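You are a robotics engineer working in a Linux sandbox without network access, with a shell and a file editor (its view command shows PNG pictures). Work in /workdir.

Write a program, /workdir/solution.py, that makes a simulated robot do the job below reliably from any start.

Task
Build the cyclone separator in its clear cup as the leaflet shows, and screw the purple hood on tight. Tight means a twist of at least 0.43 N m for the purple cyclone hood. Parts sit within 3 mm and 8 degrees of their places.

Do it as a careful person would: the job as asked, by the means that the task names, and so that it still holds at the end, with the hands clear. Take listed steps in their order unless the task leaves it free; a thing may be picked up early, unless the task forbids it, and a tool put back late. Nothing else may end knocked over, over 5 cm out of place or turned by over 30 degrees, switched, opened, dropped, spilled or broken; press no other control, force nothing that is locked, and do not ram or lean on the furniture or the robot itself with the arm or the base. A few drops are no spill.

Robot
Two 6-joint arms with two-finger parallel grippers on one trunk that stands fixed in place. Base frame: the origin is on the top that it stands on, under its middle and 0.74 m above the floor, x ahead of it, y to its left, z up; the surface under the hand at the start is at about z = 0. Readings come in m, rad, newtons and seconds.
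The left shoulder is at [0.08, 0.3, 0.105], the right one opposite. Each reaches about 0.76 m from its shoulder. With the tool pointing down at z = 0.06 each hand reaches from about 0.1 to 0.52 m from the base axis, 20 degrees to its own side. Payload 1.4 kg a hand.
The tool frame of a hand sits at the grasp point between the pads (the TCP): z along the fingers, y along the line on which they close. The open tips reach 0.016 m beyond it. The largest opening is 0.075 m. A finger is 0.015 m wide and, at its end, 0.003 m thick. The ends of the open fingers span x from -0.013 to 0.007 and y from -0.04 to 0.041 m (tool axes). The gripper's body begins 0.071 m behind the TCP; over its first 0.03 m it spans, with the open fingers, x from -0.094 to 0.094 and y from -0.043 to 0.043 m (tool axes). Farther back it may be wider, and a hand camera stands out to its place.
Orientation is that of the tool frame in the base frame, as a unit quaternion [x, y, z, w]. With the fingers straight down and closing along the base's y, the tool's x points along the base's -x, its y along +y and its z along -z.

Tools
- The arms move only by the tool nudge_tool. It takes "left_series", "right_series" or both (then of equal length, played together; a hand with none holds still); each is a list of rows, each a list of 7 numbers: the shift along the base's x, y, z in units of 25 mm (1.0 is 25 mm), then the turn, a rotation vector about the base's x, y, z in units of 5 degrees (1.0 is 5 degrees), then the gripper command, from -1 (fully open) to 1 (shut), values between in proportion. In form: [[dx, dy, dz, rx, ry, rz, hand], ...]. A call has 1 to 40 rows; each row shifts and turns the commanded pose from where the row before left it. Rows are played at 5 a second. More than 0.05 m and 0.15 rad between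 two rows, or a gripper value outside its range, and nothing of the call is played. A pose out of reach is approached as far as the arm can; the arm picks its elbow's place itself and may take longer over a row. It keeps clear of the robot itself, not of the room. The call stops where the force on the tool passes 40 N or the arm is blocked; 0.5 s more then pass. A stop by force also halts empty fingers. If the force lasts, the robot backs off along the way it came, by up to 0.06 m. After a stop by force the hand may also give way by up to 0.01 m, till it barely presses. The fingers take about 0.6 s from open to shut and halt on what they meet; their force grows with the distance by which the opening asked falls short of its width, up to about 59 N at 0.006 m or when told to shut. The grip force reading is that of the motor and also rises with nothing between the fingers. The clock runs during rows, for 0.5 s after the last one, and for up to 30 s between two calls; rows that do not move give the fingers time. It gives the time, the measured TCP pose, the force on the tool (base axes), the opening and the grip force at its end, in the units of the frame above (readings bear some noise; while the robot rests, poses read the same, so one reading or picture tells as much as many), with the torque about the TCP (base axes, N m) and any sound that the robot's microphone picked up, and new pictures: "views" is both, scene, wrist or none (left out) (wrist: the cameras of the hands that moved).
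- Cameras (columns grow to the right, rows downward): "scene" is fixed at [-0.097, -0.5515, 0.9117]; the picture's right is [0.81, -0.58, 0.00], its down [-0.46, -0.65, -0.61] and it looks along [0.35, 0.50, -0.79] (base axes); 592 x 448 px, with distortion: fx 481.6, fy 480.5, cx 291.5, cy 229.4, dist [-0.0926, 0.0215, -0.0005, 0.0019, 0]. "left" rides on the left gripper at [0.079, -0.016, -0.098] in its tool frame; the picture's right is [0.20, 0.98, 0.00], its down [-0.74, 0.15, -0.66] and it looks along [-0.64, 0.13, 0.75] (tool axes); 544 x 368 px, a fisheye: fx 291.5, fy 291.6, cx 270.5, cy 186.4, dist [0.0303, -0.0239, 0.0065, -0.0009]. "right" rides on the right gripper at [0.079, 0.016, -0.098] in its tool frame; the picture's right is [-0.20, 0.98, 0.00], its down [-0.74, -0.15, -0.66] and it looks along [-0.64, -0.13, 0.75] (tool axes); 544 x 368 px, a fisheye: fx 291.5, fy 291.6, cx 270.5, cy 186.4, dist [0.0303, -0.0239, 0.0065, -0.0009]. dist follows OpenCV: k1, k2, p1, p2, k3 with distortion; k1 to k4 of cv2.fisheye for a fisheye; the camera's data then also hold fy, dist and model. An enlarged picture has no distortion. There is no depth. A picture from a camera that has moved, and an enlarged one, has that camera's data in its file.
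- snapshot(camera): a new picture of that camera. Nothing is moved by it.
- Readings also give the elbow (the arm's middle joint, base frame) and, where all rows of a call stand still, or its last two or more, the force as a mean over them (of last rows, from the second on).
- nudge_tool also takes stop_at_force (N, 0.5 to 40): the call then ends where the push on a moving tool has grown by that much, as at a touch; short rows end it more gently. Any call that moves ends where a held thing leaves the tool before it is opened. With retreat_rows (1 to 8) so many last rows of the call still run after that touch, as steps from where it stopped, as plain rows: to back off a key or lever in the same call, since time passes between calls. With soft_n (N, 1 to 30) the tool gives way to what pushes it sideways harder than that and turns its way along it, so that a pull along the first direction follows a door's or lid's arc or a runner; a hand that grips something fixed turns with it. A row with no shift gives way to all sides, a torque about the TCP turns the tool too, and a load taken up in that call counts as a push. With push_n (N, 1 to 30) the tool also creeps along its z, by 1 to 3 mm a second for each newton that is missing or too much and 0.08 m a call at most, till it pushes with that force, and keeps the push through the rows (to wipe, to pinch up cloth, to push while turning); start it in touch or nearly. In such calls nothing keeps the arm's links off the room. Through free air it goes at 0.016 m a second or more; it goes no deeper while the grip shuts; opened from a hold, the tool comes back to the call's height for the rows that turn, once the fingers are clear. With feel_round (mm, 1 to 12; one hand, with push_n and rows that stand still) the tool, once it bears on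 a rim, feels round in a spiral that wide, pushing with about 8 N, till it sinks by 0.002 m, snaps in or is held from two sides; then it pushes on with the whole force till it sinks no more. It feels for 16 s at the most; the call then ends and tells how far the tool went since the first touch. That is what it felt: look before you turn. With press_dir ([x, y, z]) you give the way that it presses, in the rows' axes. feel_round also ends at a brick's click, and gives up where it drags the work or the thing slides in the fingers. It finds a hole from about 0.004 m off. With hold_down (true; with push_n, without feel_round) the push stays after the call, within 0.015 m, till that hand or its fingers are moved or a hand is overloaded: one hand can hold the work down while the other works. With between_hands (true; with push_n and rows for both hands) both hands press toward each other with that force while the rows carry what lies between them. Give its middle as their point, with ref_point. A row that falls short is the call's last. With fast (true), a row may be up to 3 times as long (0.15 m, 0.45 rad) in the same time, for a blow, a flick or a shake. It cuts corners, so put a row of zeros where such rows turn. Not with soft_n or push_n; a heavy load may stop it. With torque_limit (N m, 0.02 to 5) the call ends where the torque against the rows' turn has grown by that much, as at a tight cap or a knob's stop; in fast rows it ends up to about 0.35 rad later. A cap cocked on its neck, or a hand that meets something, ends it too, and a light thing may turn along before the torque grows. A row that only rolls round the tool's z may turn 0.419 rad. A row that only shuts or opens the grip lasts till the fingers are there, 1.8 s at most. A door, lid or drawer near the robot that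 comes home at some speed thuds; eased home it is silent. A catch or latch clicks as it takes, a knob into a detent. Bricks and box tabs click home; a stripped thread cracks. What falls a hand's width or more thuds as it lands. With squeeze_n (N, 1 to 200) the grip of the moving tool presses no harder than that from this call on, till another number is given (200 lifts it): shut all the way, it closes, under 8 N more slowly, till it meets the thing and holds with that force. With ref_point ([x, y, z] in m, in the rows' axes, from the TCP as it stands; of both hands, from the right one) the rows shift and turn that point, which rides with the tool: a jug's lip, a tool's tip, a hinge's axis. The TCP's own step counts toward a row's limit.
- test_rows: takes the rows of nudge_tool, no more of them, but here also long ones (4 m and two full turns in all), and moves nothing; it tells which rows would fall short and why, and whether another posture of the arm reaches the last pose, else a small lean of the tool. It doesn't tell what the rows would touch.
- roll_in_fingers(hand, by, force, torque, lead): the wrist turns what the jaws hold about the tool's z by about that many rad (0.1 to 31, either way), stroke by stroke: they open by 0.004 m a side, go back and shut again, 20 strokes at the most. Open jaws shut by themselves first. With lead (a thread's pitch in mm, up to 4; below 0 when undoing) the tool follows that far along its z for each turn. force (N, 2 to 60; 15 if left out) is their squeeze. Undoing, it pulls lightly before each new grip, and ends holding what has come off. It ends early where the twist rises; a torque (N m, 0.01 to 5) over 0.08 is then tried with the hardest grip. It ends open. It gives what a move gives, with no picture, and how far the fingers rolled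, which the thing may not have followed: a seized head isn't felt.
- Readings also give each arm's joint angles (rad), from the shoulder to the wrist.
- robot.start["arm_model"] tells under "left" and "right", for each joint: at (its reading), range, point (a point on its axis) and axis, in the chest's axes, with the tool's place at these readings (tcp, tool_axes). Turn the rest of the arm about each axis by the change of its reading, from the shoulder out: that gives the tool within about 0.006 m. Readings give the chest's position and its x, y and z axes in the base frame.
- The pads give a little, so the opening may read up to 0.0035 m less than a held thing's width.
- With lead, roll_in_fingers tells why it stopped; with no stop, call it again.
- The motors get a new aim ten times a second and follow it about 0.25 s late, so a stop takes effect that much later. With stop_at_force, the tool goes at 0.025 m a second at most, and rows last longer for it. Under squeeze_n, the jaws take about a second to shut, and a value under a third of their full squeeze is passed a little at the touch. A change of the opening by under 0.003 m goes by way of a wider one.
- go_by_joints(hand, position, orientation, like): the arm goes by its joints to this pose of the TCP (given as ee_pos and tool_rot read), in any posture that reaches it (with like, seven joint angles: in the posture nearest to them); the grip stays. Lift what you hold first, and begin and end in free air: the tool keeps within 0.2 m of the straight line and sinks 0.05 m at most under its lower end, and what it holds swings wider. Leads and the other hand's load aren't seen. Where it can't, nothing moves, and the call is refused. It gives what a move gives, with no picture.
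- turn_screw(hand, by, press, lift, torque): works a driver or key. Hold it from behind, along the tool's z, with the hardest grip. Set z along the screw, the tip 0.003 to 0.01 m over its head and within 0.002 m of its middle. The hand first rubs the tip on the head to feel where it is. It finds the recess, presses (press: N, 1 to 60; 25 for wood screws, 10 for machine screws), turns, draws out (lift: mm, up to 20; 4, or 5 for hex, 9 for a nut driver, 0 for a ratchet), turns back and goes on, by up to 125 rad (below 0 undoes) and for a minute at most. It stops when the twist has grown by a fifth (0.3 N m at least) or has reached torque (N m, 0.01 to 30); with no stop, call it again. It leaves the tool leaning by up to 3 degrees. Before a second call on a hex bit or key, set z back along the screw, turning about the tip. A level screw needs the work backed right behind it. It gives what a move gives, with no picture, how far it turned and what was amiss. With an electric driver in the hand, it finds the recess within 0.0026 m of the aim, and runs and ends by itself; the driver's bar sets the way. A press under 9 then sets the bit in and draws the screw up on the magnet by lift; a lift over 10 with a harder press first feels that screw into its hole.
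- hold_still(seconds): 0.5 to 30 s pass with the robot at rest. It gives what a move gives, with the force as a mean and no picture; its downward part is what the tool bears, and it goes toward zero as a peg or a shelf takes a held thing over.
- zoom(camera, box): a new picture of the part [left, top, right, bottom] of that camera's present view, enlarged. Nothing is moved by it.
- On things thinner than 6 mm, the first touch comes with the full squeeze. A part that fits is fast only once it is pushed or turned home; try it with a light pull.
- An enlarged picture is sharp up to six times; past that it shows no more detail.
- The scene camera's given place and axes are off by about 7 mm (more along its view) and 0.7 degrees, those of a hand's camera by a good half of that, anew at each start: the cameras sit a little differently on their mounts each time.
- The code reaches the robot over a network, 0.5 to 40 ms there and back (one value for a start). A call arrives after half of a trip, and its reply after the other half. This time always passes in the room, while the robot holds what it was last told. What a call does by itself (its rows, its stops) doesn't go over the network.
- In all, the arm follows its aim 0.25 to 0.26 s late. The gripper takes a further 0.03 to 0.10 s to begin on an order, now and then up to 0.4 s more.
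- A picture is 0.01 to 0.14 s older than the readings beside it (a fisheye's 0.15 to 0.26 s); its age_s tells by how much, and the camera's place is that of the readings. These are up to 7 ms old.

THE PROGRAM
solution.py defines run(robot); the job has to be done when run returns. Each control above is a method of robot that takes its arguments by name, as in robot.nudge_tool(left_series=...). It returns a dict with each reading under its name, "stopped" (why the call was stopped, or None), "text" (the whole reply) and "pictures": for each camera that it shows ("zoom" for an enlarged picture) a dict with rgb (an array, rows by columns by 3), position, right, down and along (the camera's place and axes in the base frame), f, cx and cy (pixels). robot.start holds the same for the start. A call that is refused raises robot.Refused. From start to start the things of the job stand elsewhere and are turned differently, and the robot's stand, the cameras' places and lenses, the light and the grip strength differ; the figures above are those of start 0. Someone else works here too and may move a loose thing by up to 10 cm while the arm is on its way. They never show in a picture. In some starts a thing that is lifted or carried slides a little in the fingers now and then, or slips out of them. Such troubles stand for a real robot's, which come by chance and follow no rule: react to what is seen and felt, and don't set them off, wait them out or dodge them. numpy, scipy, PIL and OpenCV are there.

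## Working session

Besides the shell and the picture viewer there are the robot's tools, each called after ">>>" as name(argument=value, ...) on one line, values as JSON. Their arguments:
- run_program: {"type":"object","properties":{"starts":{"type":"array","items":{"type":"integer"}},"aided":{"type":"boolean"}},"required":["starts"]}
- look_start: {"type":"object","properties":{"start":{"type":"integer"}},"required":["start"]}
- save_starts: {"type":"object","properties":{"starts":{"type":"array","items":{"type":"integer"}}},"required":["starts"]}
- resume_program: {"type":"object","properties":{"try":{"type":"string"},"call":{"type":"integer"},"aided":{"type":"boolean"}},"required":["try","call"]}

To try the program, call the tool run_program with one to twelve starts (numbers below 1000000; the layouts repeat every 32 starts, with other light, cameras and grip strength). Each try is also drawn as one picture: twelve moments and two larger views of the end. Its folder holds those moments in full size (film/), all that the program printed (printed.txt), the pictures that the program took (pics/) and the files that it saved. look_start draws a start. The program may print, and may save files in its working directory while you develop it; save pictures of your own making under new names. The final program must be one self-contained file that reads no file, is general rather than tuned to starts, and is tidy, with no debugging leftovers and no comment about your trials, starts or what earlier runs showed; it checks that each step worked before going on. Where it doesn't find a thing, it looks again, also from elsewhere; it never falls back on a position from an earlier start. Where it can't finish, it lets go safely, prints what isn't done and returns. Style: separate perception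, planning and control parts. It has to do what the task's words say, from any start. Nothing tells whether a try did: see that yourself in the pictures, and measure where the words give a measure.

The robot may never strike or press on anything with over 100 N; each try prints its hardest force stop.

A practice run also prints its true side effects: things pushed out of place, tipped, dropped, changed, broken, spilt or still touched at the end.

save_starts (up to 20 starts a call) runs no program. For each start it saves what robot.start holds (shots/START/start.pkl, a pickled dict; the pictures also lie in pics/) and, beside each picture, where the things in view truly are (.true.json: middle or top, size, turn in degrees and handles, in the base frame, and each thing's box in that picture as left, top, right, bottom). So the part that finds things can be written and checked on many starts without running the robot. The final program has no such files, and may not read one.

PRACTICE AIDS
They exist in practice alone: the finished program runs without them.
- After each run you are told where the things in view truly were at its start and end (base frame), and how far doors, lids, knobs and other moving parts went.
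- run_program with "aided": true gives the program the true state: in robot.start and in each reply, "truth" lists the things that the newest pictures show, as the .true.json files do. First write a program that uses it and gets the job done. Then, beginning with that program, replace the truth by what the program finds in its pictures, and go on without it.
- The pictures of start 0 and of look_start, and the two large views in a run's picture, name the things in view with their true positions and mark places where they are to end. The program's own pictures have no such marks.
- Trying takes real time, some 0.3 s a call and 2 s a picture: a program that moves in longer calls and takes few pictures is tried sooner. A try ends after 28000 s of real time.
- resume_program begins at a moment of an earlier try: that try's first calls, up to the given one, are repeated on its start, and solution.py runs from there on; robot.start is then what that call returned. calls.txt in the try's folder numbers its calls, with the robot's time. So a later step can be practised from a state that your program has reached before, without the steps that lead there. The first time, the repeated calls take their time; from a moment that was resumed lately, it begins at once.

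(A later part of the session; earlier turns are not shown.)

```bash
cd /workdir; cat dev/final.py; for r in 38 39 40; do python3 dev/final.py $r; done | cut -c1-220; ls runs/041_start283
```

```text
"""last true places of the built-in parts relative to the cup axis (mm)"""
import sys,glob,pickle,numpy as np
def load(n):
    out=[]
    with open(n,'rb') as f:
        while True:
            try: out.append(pickle.load(f))
            except Exception: return out
Z=dict(tube=48,skirt=59,shroud=84,deck=102,cone=95,disc=131,cartridge=141,hood=132)
for d in [d for n in sys.argv[1:] for d in sorted(glob.glob('/workdir/runs/%03d_start%s'%(int(n.split('.')[0]),n.split('.')[1] if '.' in n else '*')))]:
    V=load(d+'/views.pkl'); cup=next(t for v in V for t in v['truth'] if t['name'].endswith('cup')); ax=np.array(cup['centre'][:2])-(0.016,0)
    last={}; cones=[]
    for v in V:
        c=[t for t in v['truth'] if t['name'].endswith('cone') and np.hypot(*(np.array(t['centre'][:2])-ax))<0.05]
        if len(c)>=len(cones): cones=c
        for t in v['truth']: last[t['name'].split()[-1]]=t
    s=d.split('/')[-1]
    for k in Z:
        if k in last and k!='cone':
            p=np.array(last[k]['centre'])*1000; e=np.r_[p[:2]-ax*1000,p[2]-Z[k]]
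            s+=' %s(%s%s)'%(k[:4],','.join('%.0f'%x for x in e),' t%s'%last[k]['tilt'] if last[k]['tilt']>1 else '')
    s+=' cones r '+' '.join('%.0f'%(np.hypot(*(np.array(t['centre'][:2])-ax))*1000) for t in cones)
    print(s.replace('-0,','0,').replace('-0)','0)'))
038_start1024 tube(0,0,0) skir(0,-1,0) shro(0,1,0) deck(-1,1,0) disc(-1,1,0) cart(-1,1,0) hood(0,0,6) cones r 36 36 35 35 34 34
038_start1029 tube(0,0,0) skir(0,0,0) shro(0,0,0) deck(1,-1,0) disc(1,0,0) cart(0,0,0) hood(0,0,6) cones r 35 34 36 36 34 35
038_start1036 tube(1,0,0) skir(1,0,0) shro(0,0,0) deck(0,0,0) disc(-1,0,0) cart(0,0,0) hood(0,0,6) cones r 35 35 35 35 34 36
038_start1045 tube(0,0,0) skir(1,0,0) shro(0,1,0) deck(1,1,0) disc(2,1,0) cart(2,1,0) hood(0,0,6) cones r 37 35 35 33 34 36
038_start1046 tube(0,1,0) skir(-1,1,0) shro(-1,0,0) deck(-2,1,0) disc(-1,1,0) cart(-1,2,0) hood(0,0,6) cones r 34 36 34 37 36 34
038_start1078 tube(0,0,0) skir(0,1,0) shro(1,0,0) deck(1,-1,0) disc(1,-1,0) cart(1,-1,0) hood(0,0,6) cones r 35 34 34 37 36 34
038_start1083 tube(0,0,0) skir(-1,0,0) shro(0,0,0) deck(-1,0,0) disc(0,0,0) cart(1,0,0) hood(0,0,6) cones r 36 34 35 35 35 35
038_start1089 tube(-1,0,0) skir(-1,1,0) shro(0,0,0) deck(0,-1,0) disc(0,0,0) cart(1,0,0) hood(0,0,6) cones r 34 35 36 35 36 34
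038_start1091 tube(0,0,0) skir(0,0,0) shro(0,1,0) deck(0,0,0) disc(0,1,0) cart(1,1,0) hood(0,0,6) cones r 35 35 34 35 35 35
038_start137 tube(0,0,0) skir(0,-1,0) shro(0,0,0) deck(0,1,0) disc(0,0,0) cart(0,0,0) hood(0,0,6) cones r 36 35 34 36 35 34
038_start22 tube(0,1,0) skir(0,0,0) shro(0,1,0) deck(-1,0,0) disc(-1,-1,0) cart(-1,-1,0) hood(0,0,6) cones r 34 35 35 35 35 35
038_start25 tube(0,1,0) skir(0,0,0) shro(0,0,0) deck(0,-1,0) disc(1,-1,0) cart(1,-1,0) hood(0,0,6) cones r 35 34 34 36 36 36
039_start194 tube(0,0,0) skir(0,0,0) shro(0,0,0) deck(0,0,0) disc(1,0,0) cart(1,0,0) hood(0,0,6) cones r 35 35 35 34 35 35
039_start196 tube(-1,0,0) skir(-1,-1,0) shro(0,-1,0) deck(0,-1,0) disc(-1,-1,0) cart(-1,-1,0) hood(0,0,6) cones r 34 36 36 34 34 36
039_start198 tube(0,1,0) skir(0,1,0) shro(0,0,0) deck(0,-1,0) disc(0,0,0) cart(0,0,0) hood(0,0,6) cones r 35 36 36 34 34 36
039_start199 tube(1,1,0) skir(0,0,0) shro(0,0,0) deck(0,-1,0) disc(-1,-1,0) cart(-1,-1,0) hood(0,0,6) cones r 35 35 35 35 34 34
039_start200 tube(0,0,0) skir(1,1,0) shro(0,0,0) deck(-1,0,0) disc(-1,1,0) cart(-1,0,0) hood(0,0,6) cones r 35 34 35 36 35 34
039_start202 tube(1,1,0) skir(1,1,0) shro(0,1,0) deck(0,1,0) disc(-1,0,0) cart(-1,0,0) hood(0,0,6) cones r 35 35 36 35 35 35
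039_start203 tube(0,0,0) skir(0,-1,0) shro(0,0,0) deck(1,-1,0) disc(1,-1,0) cart(1,0,0) hood(0,0,6) cones r 36 34 35 35 36 34
039_start205 tube(1,0,0) skir(1,0,0) shro(0,-1,0) deck(0,-2,0) disc(0,-1,0) cart(-1,-1,0) hood(0,0,6) cones r 34 33 36 36 35 36
039_start206 tube(1,0,0) skir(1,-1,0) shro(1,0,0) deck(2,0,0) disc(1,0,0) cart(0,0,0) hood(0,0,6) cones r 34 36 34 35 35 37
039_start207 tube(0,1,0) skir(0,1,0) shro(1,0,0) deck(0,0,0) disc(0,1,0) cart(0,0,0) hood(0,0,6) cones r 36 35 34 35 35 34
039_start215 tube(1,0,0) skir(1,1,0) shro(1,0,0) deck(2,0,0) disc(1,0,0) cart(1,0,0) hood(0,0,6) cones r 34 34 37 33 35 36
039_start218 tube(-1,0,0) skir(-1,-1,0) shro(0,-1,0) deck(0,-1,0) disc(0,-1,0) cart(-1,-1,0) hood(0,0,6) cones r 33 36 34 36 37 34
040_start224 tube(0,1,0) skir(0,0,0) shro(0,1,0) deck(-1,0,0) disc(0,1,0) cart(-1,1,0) hood(0,0,6) cones r 36 35 35 35 35 34
040_start226 tube(0,-1,0) skir(1,-1,0) shro(0,-1,0) deck(0,-1,0) disc(1,0,0) cart(0,1,0) hood(0,0,6) cones r 36 34 35 36 35 34
040_start227 tube(0,0,0) skir(1,0,0) shro(1,1,0) deck(2,1,0) disc(3,1,0) cart(3,1,0) hood(0,0,6) cones r 33 36 34 36 34 38
040_start229 tube(0,1,0) skir(0,0,0) shro(0,1,0) deck(1,1,0) disc(0,1,0) cart(0,1,0) hood(0,0,6) cones r 36 34 36 35 34 35
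040_start232 tube(0,0,0) skir(-1,0,0) shro(1,0,0) deck(1,0,0) disc(0,-1,0) cart(0,0,0) hood(0,0,6) cones r 35 35 36 34 35 36
040_start235 tube(0,1,0) skir(1,0,0) shro(1,0,0) deck(1,1,0) disc(0,0,0) cart(0,0,0) hood(0,0,6) cones r 35 35 33 36 34 36
040_start236 tube(0,0,0) skir(0,-1,0) shro(1,-1,0) deck(1,0,0) disc(110,-147,-113) cart(11,-376,-126) hood(217,-339,-79) cones r 34 36 35 35 36
040_start240 tube(0,0,0) skir(1,0,0) shro(1,-1,0) deck(1,-2,0) disc(0,-1,0) cart(0,0,0) hood(0,0,6) cones r 36 35 33 36 36 34
040_start242 tube(0,1,0) skir(-1,0,0) shro(0,0,0) deck(1,1,0) disc(0,1,0) cart(0,1,0) hood(0,0,6) cones r 34 36 34 35 35 36
040_start243 tube(-1,1,0) skir(-1,1,0) shro(0,0,0) deck(-1,-1,0) disc(-2,0,0) cart(-1,0,0) hood(0,0,6) cones r 33 37 35 36 35 34
040_start244 tube(0,1,0) skir(0,1,0) shro(0,1,0) deck(-1,2,0) disc(-2,1,0) cart(-2,0,0) hood(0,0,6) cones r 37 33 34 36 34 36
040_start248 tube(0,0,0) skir(-1,-1,0) shro(0,0,0) deck(-1,0,0) disc(-2,0,0) cart(-1,0,0) hood(0,0,6) cones r 34 34 36 35 36 34
calls.txt
film
film.png
pics
printed.txt
solution.py
```

View /workdir/runs/041_start283/film.png

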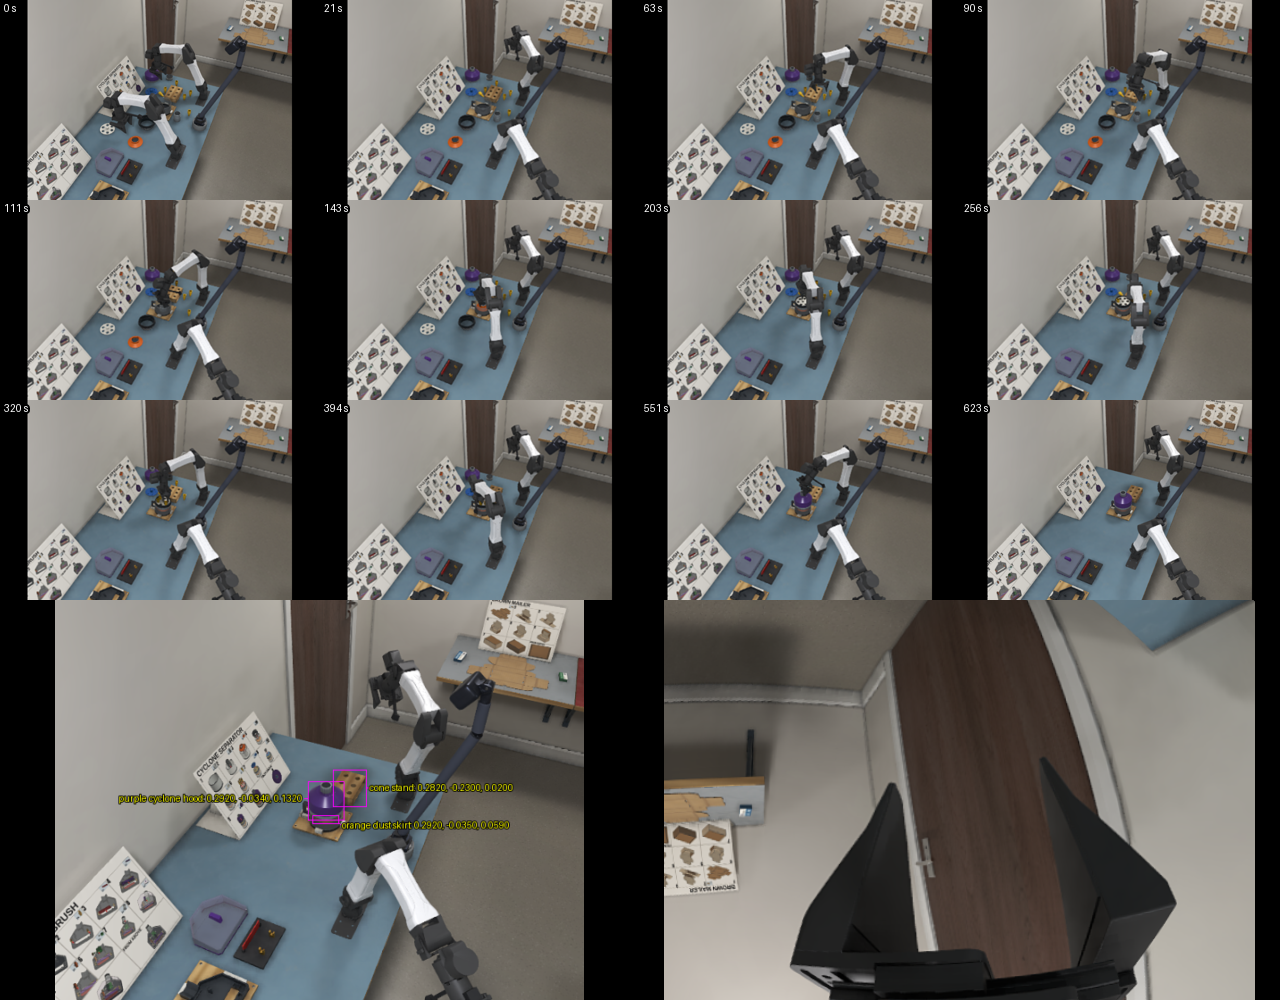

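```bash
cd /workdir; cat src/c2_finding.py; sed -n '/^class Kind/,$p' src/b_shapes.py
```

```text
# =============================================================================
# Perception: finding and measuring things
# =============================================================================

SURE = 0.55     # the edge support from which a fit is believed
DETAIL = 600    # pixels to the metre that a view needs for a thing to be found in it
SCENE_CAMERA_DOUBT = doubts(15, 15, 15, 0.8, 0.8, 0.8)
HAND_CAMERA_DOUBT = doubts(30, 30, 30, 6, 6, 6)


def table_points(centre, half_x, half_y, step):
    x, y = grid(centre[0] + span(half_x, step), centre[1] + span(half_y, step))
    return np.c_[x, y, np.zeros(len(x))]


def colour_share(views, thing, others):
    """How much of its colour the views show on the thing, and how much of it they show."""
    points, like, shown = thing.dabs, 0.0, 0.0
    for view in views:
        seen = view.unhidden(points, others)
        like += (view.likeness(thing.kind.colour, points)[0] * seen).mean(dtype=float)
        shown += seen.mean()
    return like / (shown + 0.2), shown


def colour_peaks(views, visible, kind, places, points):
    """The places round which the points have the kind's colour, best first.

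    For each view, visible tells which of the places it is to be asked about.
    """
    like, shown = np.zeros((2, len(places)))
    for view, near in zip(views, visible):
        values, seen = view.likeness(kind.colour, places[near, None] + points)
        like[near] += values.mean(1, dtype=float)
        shown[near] += seen.mean(1)
    share = like / (shown + 0.2)
    while len(share) and share.max() > 0.2:
        best = places[share.argmax()]
        yield best
        share[norm(places - best, axis=1) < max(0.35 * kind.shape.size, 0.018)] = 0


def peaks_on_table(views, kind, region, taken, lying):
    """Where in the region (centre, half sizes) a thing of the kind may stand or lie."""
    radius = kind.shape.radius
    places = table_points(*region, np.clip(kind.shape.size / 7, 0.005, 0.02))
    for thing in taken:
        places = places[thing.distance(places + (0, 0, 0.008)) > 0.6 * radius]
    visible = [view.lens.inside(view.project(places), -40) for view in views]
    return colour_peaks(views, visible, kind, places,
                        dabs((radius / MM / 2, radius / MM)) if lying else kind.dabs)


def perches(kind, centre, others):
    """Places near the centre where the middle of a fallen part may have come to rest."""
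    step = np.clip(kind.shape.size / 5, 0.007, 0.012)
    places = np.vstack([table_points(centre, 0.14, 0.14, step) + (0, 0, z)
                        for z in np.arange(0.01, 0.2, step)])
    away = np.min([places[:, 2], *(thing.distance(places) for thing in others)], 0)
    return places[(away > -0.004) & (away < 0.9 * kind.shape.size)]


def peaks_on_perches(views, kind, places, others):
    """The places that have a colour which none of the known things accounts for."""
    radius, middle = kind.shape.radius, kind.shape.middle
    alike, visible = [thing for thing in others if thing.kind is kind], []
    for view in views:
        rays = places - place(view.pose)
        beyond = places + 0.15 * rays / norm(rays, axis=1, keepdims=True)
        visible.append(view.unhidden(places + middle / 2, others) & view.unhidden(beyond, alike))
    points = 0.6 * radius * SIX_WAYS if kind.lying else kind.dabs - middle
    return colour_peaks(views, visible, kind, places, points)


def resting_poses(kind, spot, lying):
    """The ways that a thing may rest on the table at the spot."""
    if lying:
        slope, foot = kind.lying
        middle = kind.shape.middle[2]
        return (shift(*spot) @ rz(np.arange(0, 360, 15) * DEG)
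                @ shift(-middle * np.sin(slope * DEG), 0, foot * MM) @ ry(slope * DEG))
    yaws = span(np.pi / 2 if kind is STAND else 30 * DEG, 15 * DEG) if kind.period else [0]
    return shift(*spot) @ rz(yaws)


def tumbled_poses(kind, middle):
    """The ways that a fallen part may be turned; flat ones are taken to keep their top up."""
    step, steepest = (15 * DEG, np.pi) if kind.lying else (9 * DEG, 45 * DEG)
    spins = span(22.5 * DEG, 20 * DEG) if kind.period else [0]
    turns = [rz(yaw) @ ry(slope) @ rz(spin - yaw)
             for slope in np.arange(0, steepest + DEG, step) for spin in spins
             for yaw in np.arange(0, 2 * np.pi, step / (np.sin(slope) + 1e-3))]
    return shift(*middle) @ np.array(turns) @ shift(*-kind.shape.middle)


def best_views(views, thing, others, count=3):
    """The views that show most of the thing, and largest."""
    views = [view for view in views if view.scale(thing.middle) > DETAIL]
    worth = [view.unhidden(thing.dabs, others).mean() ** 2 * min(view.scale(thing.middle), 1500)
             for view in views]
    return [views[i] for i in np.argsort(worth)[::-1][:count] if worth[i] > 0.3 * max(worth)]


def credibility(view, kind, fit, others):
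    """From 0 to 1, how well both the edges and the colour bear a fit out."""
    share = colour_share([view], Thing(kind, fit.pose), others)[0]
    return fit.support * min(1, 0.4 + share) * fit.count / (fit.count + 6)


def fit_on_table(views, kind, spot, others, lying):
    """The resting pose near the spot that matches best, and how well (0 to 1)."""
    options = [[Thing(kind, pose)] for pose in resting_poses(kind, spot, lying)]
    reach = np.clip(kind.shape.size / MM * 0.3, 16 if lying else 12, 45)
    shifts = span(reach, max(2, reach / 10))
    turns = span(5, 2.5 if kind.shape.size > 0.08 else 5) if kind.period else (0,)
    best = (0.0, None)
    for view in best_views(views, options[0][0], others):
        fit = align([view], options, others, doubts(30, 30, 1, 0.3, 0.3, 15),
                    trial_twists(shifts, shifts, about_z=turns), tries=3)
        score = credibility(view, kind, fit, others)
        best = max(best, (score, fit.pose), key=lambda pair: pair[0])
        if not 0.3 < score < SURE + 0.1:
            break
    return best


def apart(a, b):
    return norm(a.middle - b.middle)


def collide(a, b):
    """Whether two things overlap too much for both to be there."""
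    return (a.distance(b.middle[None])[0] < 0.004 * (a.kind is b.kind) - 0.002
            or b.distance(a.middle[None])[0] < -0.002
            or min(a.distance(b.hull).min(), b.distance(a.hull).min()) < -0.009)


def find(views, kind, count, region, others, least):
    """Up to so many things of the kind on the table, none of them where the others are."""
    found, doubtful = [], []

    def accept(thing):
        if len(found) < count and not any(
                collide(thing, other) or (other.kind is kind and apart(thing, other) < 0.03)
                for other in others + found):
            found.append(thing)

    for lying in (False, True) if kind.lying else (False,):
        peaks = peaks_on_table(views, kind, region, others + found, lying)
        for spot in itertools.islice(peaks, 2 * count + (3 if lying else 10)):
            if len(found) == count:
                return found
            score, pose = fit_on_table(views, kind, spot, others + found, lying)
            if score > SURE + 0.1:
                accept(Thing(kind, pose))
            elif score > least:
                doubtful.append((score, Thing(kind, pose)))
    for _, thing in sorted(doubtful, key=lambda pair: -pair[0]):
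        accept(thing)
    return found


def find_fallen(view, kind, middle, others):
    """The part near that place in a close view, however it is turned; None if there is none."""
    options = [[Thing(kind, pose)] for pose in tumbled_poses(kind, middle)]
    shifts = span(16, 2)
    trials = trial_twists(shifts, shifts, span(15, 15), axes=view.pose)
    fit = align([view], options, others, doubts(15, 15, 15, 15, 15, 15), trials, tries=1, kept=10)
    thing = Thing(kind, fit.pose)
    free = not any(collide(thing, other) for other in others) and thing.hull[:, 2].min() > -0.008
    return thing if free and credibility(view, kind, fit, others) > SURE else None


def has_left(views, thing, others):
    """Whether the views show the thing's place, and the thing is not there."""
    share, shown = colour_share(views, thing, others)
    return shown > 0.6 and share < 0.2


def find_moved(views, thing, others):
    """A thing on the table, if the views show it clearly away from its place; else None."""
    if thing.hull[:, 2].min() > 0.015 or colour_share(views, thing, others)[1] < 0.6:
        return None
    for view in best_views(views, thing, others, 1):
        fit = refine([view], [thing], others, thing.middle, doubts(4, 4, 1, 0.3, 0.3, 3), np.eye(4))
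        if credibility(view, thing.kind, fit, others) > SURE - 0.15:
            return None
    found = find(views, thing.kind, 1, (thing.middle, 0.12, 0.12), others, SURE + 0.07)
    return next((other for other in found if apart(other, thing) > 0.015), None)


def measure_loose(view, thing, others):
    """Where a loose part appears in a close view; a long one may be the other way round."""
    level = tilt(thing.pose) < 45 * DEG
    turns = span(9, 3) if thing.kind.period or not level else (0,)
    shifts = span(14, 1)
    poses = [thing.pose]
    if thing.kind.lying:
        poses.append(thing.pose @ twist((0, 0, 0, 0, np.pi, 0), thing.kind.shape.middle))
    fits = [align([view], [[thing.at(pose)]], others, doubts(15, 15, 3.5, 0.8, 0.8, 10),
                  trial_twists(shifts, shifts, span(6, 3), about_z=turns), tries=4)
            for pose in poses]
    return max(fits, key=lambda fit: fit.support + (0.12 if level else 0.02) * (fit is fits[0])
               + 0.03 * (tilt(fit.pose) < 45 * DEG))


def likelier(near, far):
    """The fit near the expected pose, unless the far one is clearly better."""
    return far if far.support > near.support + 0.04 else near


def measure_held(view, thing, others, tool):
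    """Where a part in the fingers appears; it may have slid and swung between the pads."""
    options = [[thing.at(twist(np.r_[0, 0, 0, tool[:3, 1] * swing], place(tool)) @ thing.pose)]
               for swing in span(16, 8) * DEG]
    trials = trial_twists(span(8, 1), span(3, 1), span(9, 1.5), about_y=span(3, 3), axes=tool)
    near = align([view], [[thing]], others, doubts(3, 2, 3, 2, 3, 2, axes=tool), trials,
                 place(tool))
    if near.support > SURE + 0.1:
        return near
    return likelier(near, align([view], options, others, doubts(8, 4, 8, 4, 6, 4, axes=tool),
                                trials, place(tool), tries=4))


def measure_seated(view, thing, others):
    """Where a part that has been let go appears; it may sit high or askew."""
    near = trial_twists(span(3, 1), span(3, 1), span(1.5, 1.5))
    far = trial_twists(span(5, 1), span(5, 1), (-1.5, 0, 1.5, 3, 5, 7), span(4, 4), span(4, 4))
    return likelier(align([view], [[thing]], others, doubts(2, 2, 2, 2, 2, 3), near),
                    align([view], [[thing]], others, doubts(4, 4, 4, 3, 3, 4), far, tries=3))


def measure_assembly(view, fixed, others):
    """How far from its believed place the assembly appears in a hand camera's view."""
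    shifts = span(6, 0.75)
    fit = align([view], [fixed], others, doubts(2, 2, 2, 0.35, 0.35, 0.35),
                trial_twists(shifts, shifts, span(3, 1.5), axes=view.pose), place(view.pose))
    return fit if fit.support > SURE - 0.1 and fit.count > 25 else Fit(fixed[0].pose, np.eye(4))


def measure_camera(view, jig, reach, doubt):
    """The true pose of a camera whose aim is within reach (degrees) of what is thought."""
    turns = span(reach, max(reach / 20, 0.05))
    trials = trial_twists(z=span(2 * reach, 2 * reach), about_x=turns, about_y=turns,
                          about_z=span(0.6 * reach, 0.2 * reach), axes=view.pose)
    fit = align([view], [[jig]], [], doubt, trials, place(view.pose), 3)
    return inv(fit.motion) @ view.pose, fit


def measure_tcp(views, mount):
    """Where the grasp point lies in a hand camera's frame, from views of the open fingers."""
    views = [View(view.picture, mount, []) for view in views]
    shifts = span(10, 1)
    fit = align(views, [[Thing(OPEN_FINGERS, np.eye(4))]], [], doubts(5, 5, 5, 0.5, 0.5, 0.5),
                trial_twists(shifts, shifts, span(10, 2)), place(mount))
    return place(inv(mount) @ fit.motion) if fit.support > SURE else None


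# =============================================================================
# Perception: calibrating an arm
# =============================================================================

ERROR_SPREAD = np.r_[np.array([0.8, 0.8, 0.8, 3.5, 2, 3]) * DEG, np.array([22, 22, 12]) * MM,
                     np.array([0.5, 0.5, 0.1]) * DEG, [4 * MM] * 3, [0.4 * DEG] * 3]
JOINT_NOISE = np.array([0.14, 0.06, 0.06, 0.1, 0.1, 0.15]) * DEG


def camera_slopes(model, joints):
    """How the camera's pose changes with each of the model's errors."""
    camera = model.camera(joints)
    return np.stack([gap(model.changed(step).camera(joints), camera) / 1e-5
                     for step in 1e-5 * np.eye(18)], -1)


def sighting_noise(slopes):
    loose = slopes[..., :6] * JOINT_NOISE
    return loose @ loose.swapaxes(-1, -2) + doubts(0.5, 0.5, 0.5, 0.1, 0.1, 0.1)


class Calibration:
    """Fits an arm's errors to the poses at which its camera was seen to be."""

    def __init__(self, model):
        self.model = model
        self.covariance = np.diag(ERROR_SPREAD ** 2)
        self.sightings = []
        self.tcp = None

    @property
    def done(self):
        return len(self.sightings) >= 3

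    def add(self, joints, camera, information):
        self.sightings.append((joints, camera, inv(information + inv(HAND_CAMERA_DOUBT))))
        self.solve()

    def solve(self):
        joints, cameras, covariances = map(np.array, zip(*self.sightings))
        for _ in range(5):
            slopes = camera_slopes(self.model, joints)
            misses = gap(cameras, self.model.camera(joints))
            trust = inv(covariances + sighting_noise(slopes))
            oddness = np.einsum("ni,nij,nj->n", misses, trust, misses)
            trust /= np.maximum(1, oddness / max(20, 3 * np.median(oddness)))[:, None, None] ** 2
            information = (np.einsum("nia,nij,njb->ab", slopes, trust, slopes)
                           + np.diag(ERROR_SPREAD ** -2))
            pull = (np.einsum("nia,nij,nj->a", slopes, trust, misses)
                    - self.model.errors / ERROR_SPREAD ** 2)
            if self.tcp is not None:
                now = place(inv(self.model.mount))
                slope = np.array([place(inv(self.model.changed(step).mount)) - now
                                  for step in 1e-5 * np.eye(18)]) / 1e-5
                information += slope @ slope.T / (0.5 * MM) ** 2
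                pull += slope @ (self.tcp - now) / (0.5 * MM) ** 2
            self.covariance = inv(information)
            self.model = self.model.changed(self.covariance @ pull)

    def doubt(self, joints):
        """The expected error of the camera's aim, in degrees."""
        slopes = camera_slopes(self.model, joints)
        spread = np.diag(slopes @ self.covariance @ slopes.T)
        return np.sqrt(spread[:3].sum() / 0.3 ** 2 + spread[3:].sum()) / DEG

    def gain(self, joints):
        """How much a sighting from each posture would tell."""
        slopes = camera_slopes(self.model, joints)
        expected = slopes @ self.covariance @ slopes.swapaxes(-1, -2)
        return np.linalg.slogdet(np.eye(6) + expected @ inv(sighting_noise(slopes)))[1]
class Kind:
    """A kind of thing; for a part also how it is gripped and where it goes (mm)."""
    name: str
    shape: Shape
    colour: str = ""
    dabs: np.ndarray = None
    period: float = 0.0     # the turn after which it looks the same; 0 if round
    tips: float = 0.0       # height of the fingertips on it
    width: float = 0.0      # what the fingers read when they hold it
    slack: float = 3.5      # by how much that reading may differ
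    aside: float = 0.0      # distance of a pinched wall from its axis
    squeeze: float = 200.0  # newtons
    seat: float = 0.0       # height of its foot when it is built in
    entry: float = 0.0      # height of its foot when it first has to fit closely
    clear: float = 0.0      # height of its foot for passing over the assembly
    floats: bool = False    # whether it stays where it is put, as its seat does not centre it
    leeway: tuple = (3, 3)  # how far off and askew (degrees) it may appear in its seat
    lying: tuple = ()       # tilt (degrees) and height of its foot when on its side


TUBE = Kind(
    "grey dust tube",
    Shape([(20.1, 0, SMOOTH), (25.5, 0), (25.5, 43.2), (23, 43.2, SMOOTH), (23, 65.7),
           (22, 67, SMOOTH), (20.1, 67), (20.1, 0, SMOOTH)], bands=[(0, 25.5, 0, 67)]),
    "grey", dabs((17, 14), (17, 32), (17, 52)),
    tips=49, width=47.5, slack=6, seat=14, entry=34, clear=104, lying=(90, 25.5))
SKIRT = Kind(
    "orange dust skirt",
    Shape([(50, 0), (50, 3), (27, 15.5), (27, 28), (23.6, 28), (23.6, 13), (50, 0, SMOOTH)],
          bands=[(0, 50, 0, 6), (0, 44, 6, 13), (0, 30, 13, 28)]),
    "orange", dabs((44, 6), (34, 12)),
    tips=18, width=52.7, seat=45, entry=89, clear=104)
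SHROUD = Kind(
    "mesh shroud",
    Shape([(46, 0), (48.6, 0), (48.6, 24, SMOOTH), (55.2, 24), (57, 30, SMOOTH), (60.5, 30),
           (60.5, 32), (56, 32, SMOOTH), (56, 50), (54.4, 50), (53, 33.2, SMOOTH), (46, 33.2),
           (46, 0, SMOOTH)], bands=[(46, 49, 0, 24), (46, 60.5, 24, 33), (53, 56, 33, 50)]),
    "black", dabs((48, 14), (56, 30), (55, 42)),
    tips=37, width=3, slack=2.1, aside=54.5, seat=59, entry=89, clear=104)
DECK = Kind(
    "white cone deck",
    Shape([(0, 0), (52, 0), (52, 6), (7.9, 6), (7.9, 19.4), (0, 19.4)], holes=six(35, 10, 6),
          rings=six(35, 10, 0), bands=[(0, 52, 0, 6), (0, 8, 6, 20)]),
    "white", dabs((48, 6), (18, 6)),
    period=60 * DEG, tips=9, width=14.5, seat=92, entry=109, clear=124, floats=True)
CONE = Kind(
    "yellow cyclone cone",
    Shape([(0, 0), (4.4, 0), (9.5, 24, SMOOTH), (9.5, 30, SMOOTH), (12, 30), (12, 54), (9.1, 54),
           (9.1, 27, SMOOTH), (0, 27)], bands=[(0, 9.5, 0, 30), (0, 12, 30, 54)]),
    "yellow", dabs((3, 16), (6, 31), (6, 43), (10, 52)),
    tips=42, width=22.3, squeeze=15, seat=68, entry=98, clear=138, leeway=(4, 6), lying=(76, 4.3))
DISC = Kind(
    "blue vortex disc",
    Shape([(0, 9), (50, 9), (50, 12.3), (10.9, 12.3), (10.9, 32.5), (8.4, 36), (0, 36)],
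          holes=six(35.2, 3.9, 12.5), bands=[(0, 50, 0, 13), (0, 11, 13, 36)]),
    "blue", dabs((44, 13), (22, 13)),
    period=60 * DEG, tips=19, width=20.4, seat=113, entry=122, clear=138, floats=True,
    leeway=(2.3, 3))
CARTRIDGE = Kind(
    "small pleated cartridge",
    Shape([(11.5, 0, SMOOTH), (27, 0), (27, 3.7), (27, 26.6), (27, 30), (12.6, 30),
           (11.5, 29, SMOOTH), (11.5, 0, SMOOTH)], bands=[(0, 27, 0, 30)]),
    "charcoal", dabs((20, 8), (20, 26)),
    tips=12, width=52.9, seat=126, entry=149, clear=164, floats=True, lying=(90, 27))
HOOD = Kind(
    "purple cyclone hood",
    Shape([(0, 0), (65, 0), (65, 12.2), (65, 51, SMOOTH), (63, 55.3, SMOOTH), (34.2, 81.8, SMOOTH),
           (20.4, 81.8), (20.4, 106), (15.8, 106), (15.8, 81.8, SMOOTH), (0, 81.8)],
          bands=[(0, 65, 0, 58), (0, 58, 58, 70), (0, 45, 70, 82), (0, 21, 82, 106)]),
    "purple", dabs((52, 25), (48, 55)),
    tips=85, width=40.1, seat=85.5, entry=109, clear=174, leeway=(5, 3))
BUILD_ORDER = [TUBE, SKIRT, SHROUD, DECK] + 6 * [CONE] + [DISC, CARTRIDGE, HOOD]
HOLE_CIRCLE = 35 * MM
THREAD_LEAD = 4.3 * MM / (2 * np.pi)

JIG = Kind(
    "jig with the clear cup",
    Shape([(0, 10.2), (61, 10.2), (61, 21.2), (0, 21.2)],
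          rings=[(x, y, 9.7, 3.9) for x in (-68, 92) for y in (-68, 68)]
          + [(0, 0, 89, 61), (0, 0, 89.6, 58)],
          boxes=[((-78, 102), (-78, 78), (0, 8.6))] + [(x, y, (8.6, 25)) for x, y in (
              ((-73.5, -61.8), (-13.8, 13.8)), ((-13.8, 13.8), (61.8, 73.5)),
              ((-13.8, 13.8), (-73.5, -61.8)), ((61.5, 90), (9.8, 21.4)),
              ((61.5, 90), (-21.4, -9.8)))],
          bands=[(58, 61, 9, 89), (0, 58, 9, 21)],
          blocks=[((61, 93), (-9, 9), (9, 80)), ((93, 102), (-13, 13), (9, 25))]),
    "wood", np.c_[tuple(grid((-66, -45, 45, 66), (-66, -52, 52, 66), [9]))] * MM, period=2 * np.pi)
STAND_HOLES = [(x, y, 40, 10) for x in (-25, 25) for y in (-50, 0, 50)]
STAND = Kind("cone stand", Shape(rings=STAND_HOLES, boxes=[((-50, 50), (-75, 75), (0, 40))]),
             "wood", dabs((42, 15), (42, 38), (8, 40)), period=np.pi)
MAST = Kind("camera mast", Shape(bands=[(0, 52, 0, 45), (0, 35, 45, 90), (0, 15, 90, 200)]))
MAST_COVERS = [np.array(balls) * MM for balls in (
    [(0, 0, 25, 52)], [(0, 0, 60, 28), (-160, 0, 540, 28)], [(-110, 0, 650, 95)])]
ARM_FOOT = Kind("foot of an arm", Shape(blocks=[((-38, 38), (-100, 100), (0, 20))],
                                        bands=[(0, 48, 0, 140)]))
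LEAFLET_ZONE = Kind("zone of the leaflet, behind the jig", Shape(
    blocks=[((247 + z * 0.566, 460), (-212, 212), (z, z + 22)) for z in range(0, 265, 22)]))
NEIGHBOUR_ZONES = Kind("neighbouring workplaces, beside the jig", Shape(
    blocks=[(x, sorted((side * y, side * 1200)), (0, top)) for side in (-1, 1)
            for x, y, top in (((-200, 500), 465, 65), ((170, 500), 620, 280))]))

FINGER_ROWS = [(12.5, 2.5, (2, -6)), (6, 3, (1.5, -6, -14)), (-2, 3.5, (1, -10, -23)),
               (-13, 4.5, (0, -12, -24, -36)), (-28, 8, (-3, -22, -41, -60)),
               (-48, 13, (-10, -33, -56, -79))]
FINGER_EDGES = [((4.8, 40.8, 13.7), (4.3, 45.7, -12.3)), ((4.3, 45.7, -12.3), (3.2, 62.1, -48.9)),
                ((4.7, 37.7, 14.1), (-6.5, 37.1, 12.0)), ((-6.5, 37.1, 12.0), (-56.9, 41.4, -27.2))]
OPEN_FINGERS = Kind("open fingers", Shape(
    lines=np.vstack([FINGER_EDGES, np.multiply(FINGER_EDGES, (1, -1, 1))]),
    blocks=[((-57, 5), (-62, 62), (-49, 15))]))
PAD = np.array([-2, 0, 10]) * MM


def finger_balls(opening):
    """Balls (x, y, z, r) in the tool frame that fill the two fingers."""
    return np.array([(x, side * (opening / MM / 2 + r), z, r) for side in (-1, 1)
                     for z, r, places in FINGER_ROWS for x in places]) * MM


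def hand_balls(side):
    """Balls in the tool frame that fill the gripper's body (12) and its camera (3)."""
    rails = [(x, y, -76, 18) for x in (-12, -44, -78) for y in (-42, 0, 42)]
    motor = [(-44, 0, z, 36) for z in (-110, -140, -170)]
    camera = [(15, -8 * side, -120, 16), (50, -12 * side, -120, 16), (87, -18 * side, -107, 27)]
    return np.array(rails + motor + camera) * MM


def along_z(radius, start, end, x=0.0):
    return np.array([(x, 0, z, radius) for z in np.linspace(start, end, 7)]) * MM


LINK_BALLS = [along_z(40, 45, 264), along_z(42, 0, 252, -12),
              np.array([(0, 0, 0, 42), (0, 0, 40, 40), (0, 0, 74, 40), (-48, 0, 74, 36)]) * MM]


def moved_balls(pose, balls):
    centres = apply(pose, balls[:, :3])
    return np.concatenate([centres, np.broadcast_to(balls[:, 3:], centres[..., :1].shape)], -1)


def arm_balls(model, joints):
    """Balls in the base frame that fill a whole arm, but for its fingers."""
    parts = zip(model.links(joints), LINK_BALLS + [hand_balls(model.side)])
    return np.concatenate([moved_balls(pose, balls) for pose, balls in parts], -2)


def body_room(side, joints, opening):
    """About how far the hand is from where the robot halts it, to keep it off its own body."""
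    upper, *_, tool = link_poses(side, joints)
    balls = np.vstack([finger_balls(opening), hand_balls(side)[:12],
                       np.array([77, -19 * side, -128, 22]) * MM])
    guards = [(upper @ shift(z=0.128), (0, 0, 136), 45.5),      # boxes: half sizes and margin
              (shift(*BASE * (1, side, 0)), (17, 89, 42), 21.5),
              (shift(0.002), (0, 0, 62), 44.5),
              (shift(0.029) @ ry(-18.4 * DEG), (0, 0, 650), 18)]
    found = []
    for pose, half, margin in guards:
        beyond = np.abs(apply(inv(pose) @ tool, balls[:, :3])) - np.multiply(half, MM)
        found.append(outside(*np.moveaxis(beyond, -1, 0)) - balls[:, 3] - margin * MM)
    return np.min(found, (0, -1))


def arm_covers(model, joints, opening, margin):
    """Groups of balls whose hulls cover an arm in a picture; the last is its camera."""
    *links, tool = model.links(joints)
    groups = [moved_balls(pose, balls) for pose, balls in zip(links, LINK_BALLS)]
    groups.append(moved_balls(model.base @ shift(*model.foot), along_z(48, 20, 100)))
    for finger in np.split(finger_balls(opening), 2):
        groups += [moved_balls(tool, part) for part in (finger[:12], finger[8:])]
    groups += np.split(moved_balls(tool, hand_balls(model.side)), [12])
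    return [balls + (0, 0, 0, margin) for balls in groups]


@dataclass(eq=False)
class Thing:
    kind: Kind
    pose: np.ndarray
    fixed: bool = False

    @property
    def middle(self):
        return apply(self.pose, self.kind.shape.middle[None])[0]

    @property
    def hull(self):
        return apply(self.pose, self.kind.shape.hull)

    @property
    def dabs(self):
        return apply(self.pose, self.kind.dabs)

    def distance(self, points):
        return self.kind.shape.distance(apply(inv(self.pose), points))

    def at(self, pose):
        return Thing(self.kind, pose, self.fixed)
```

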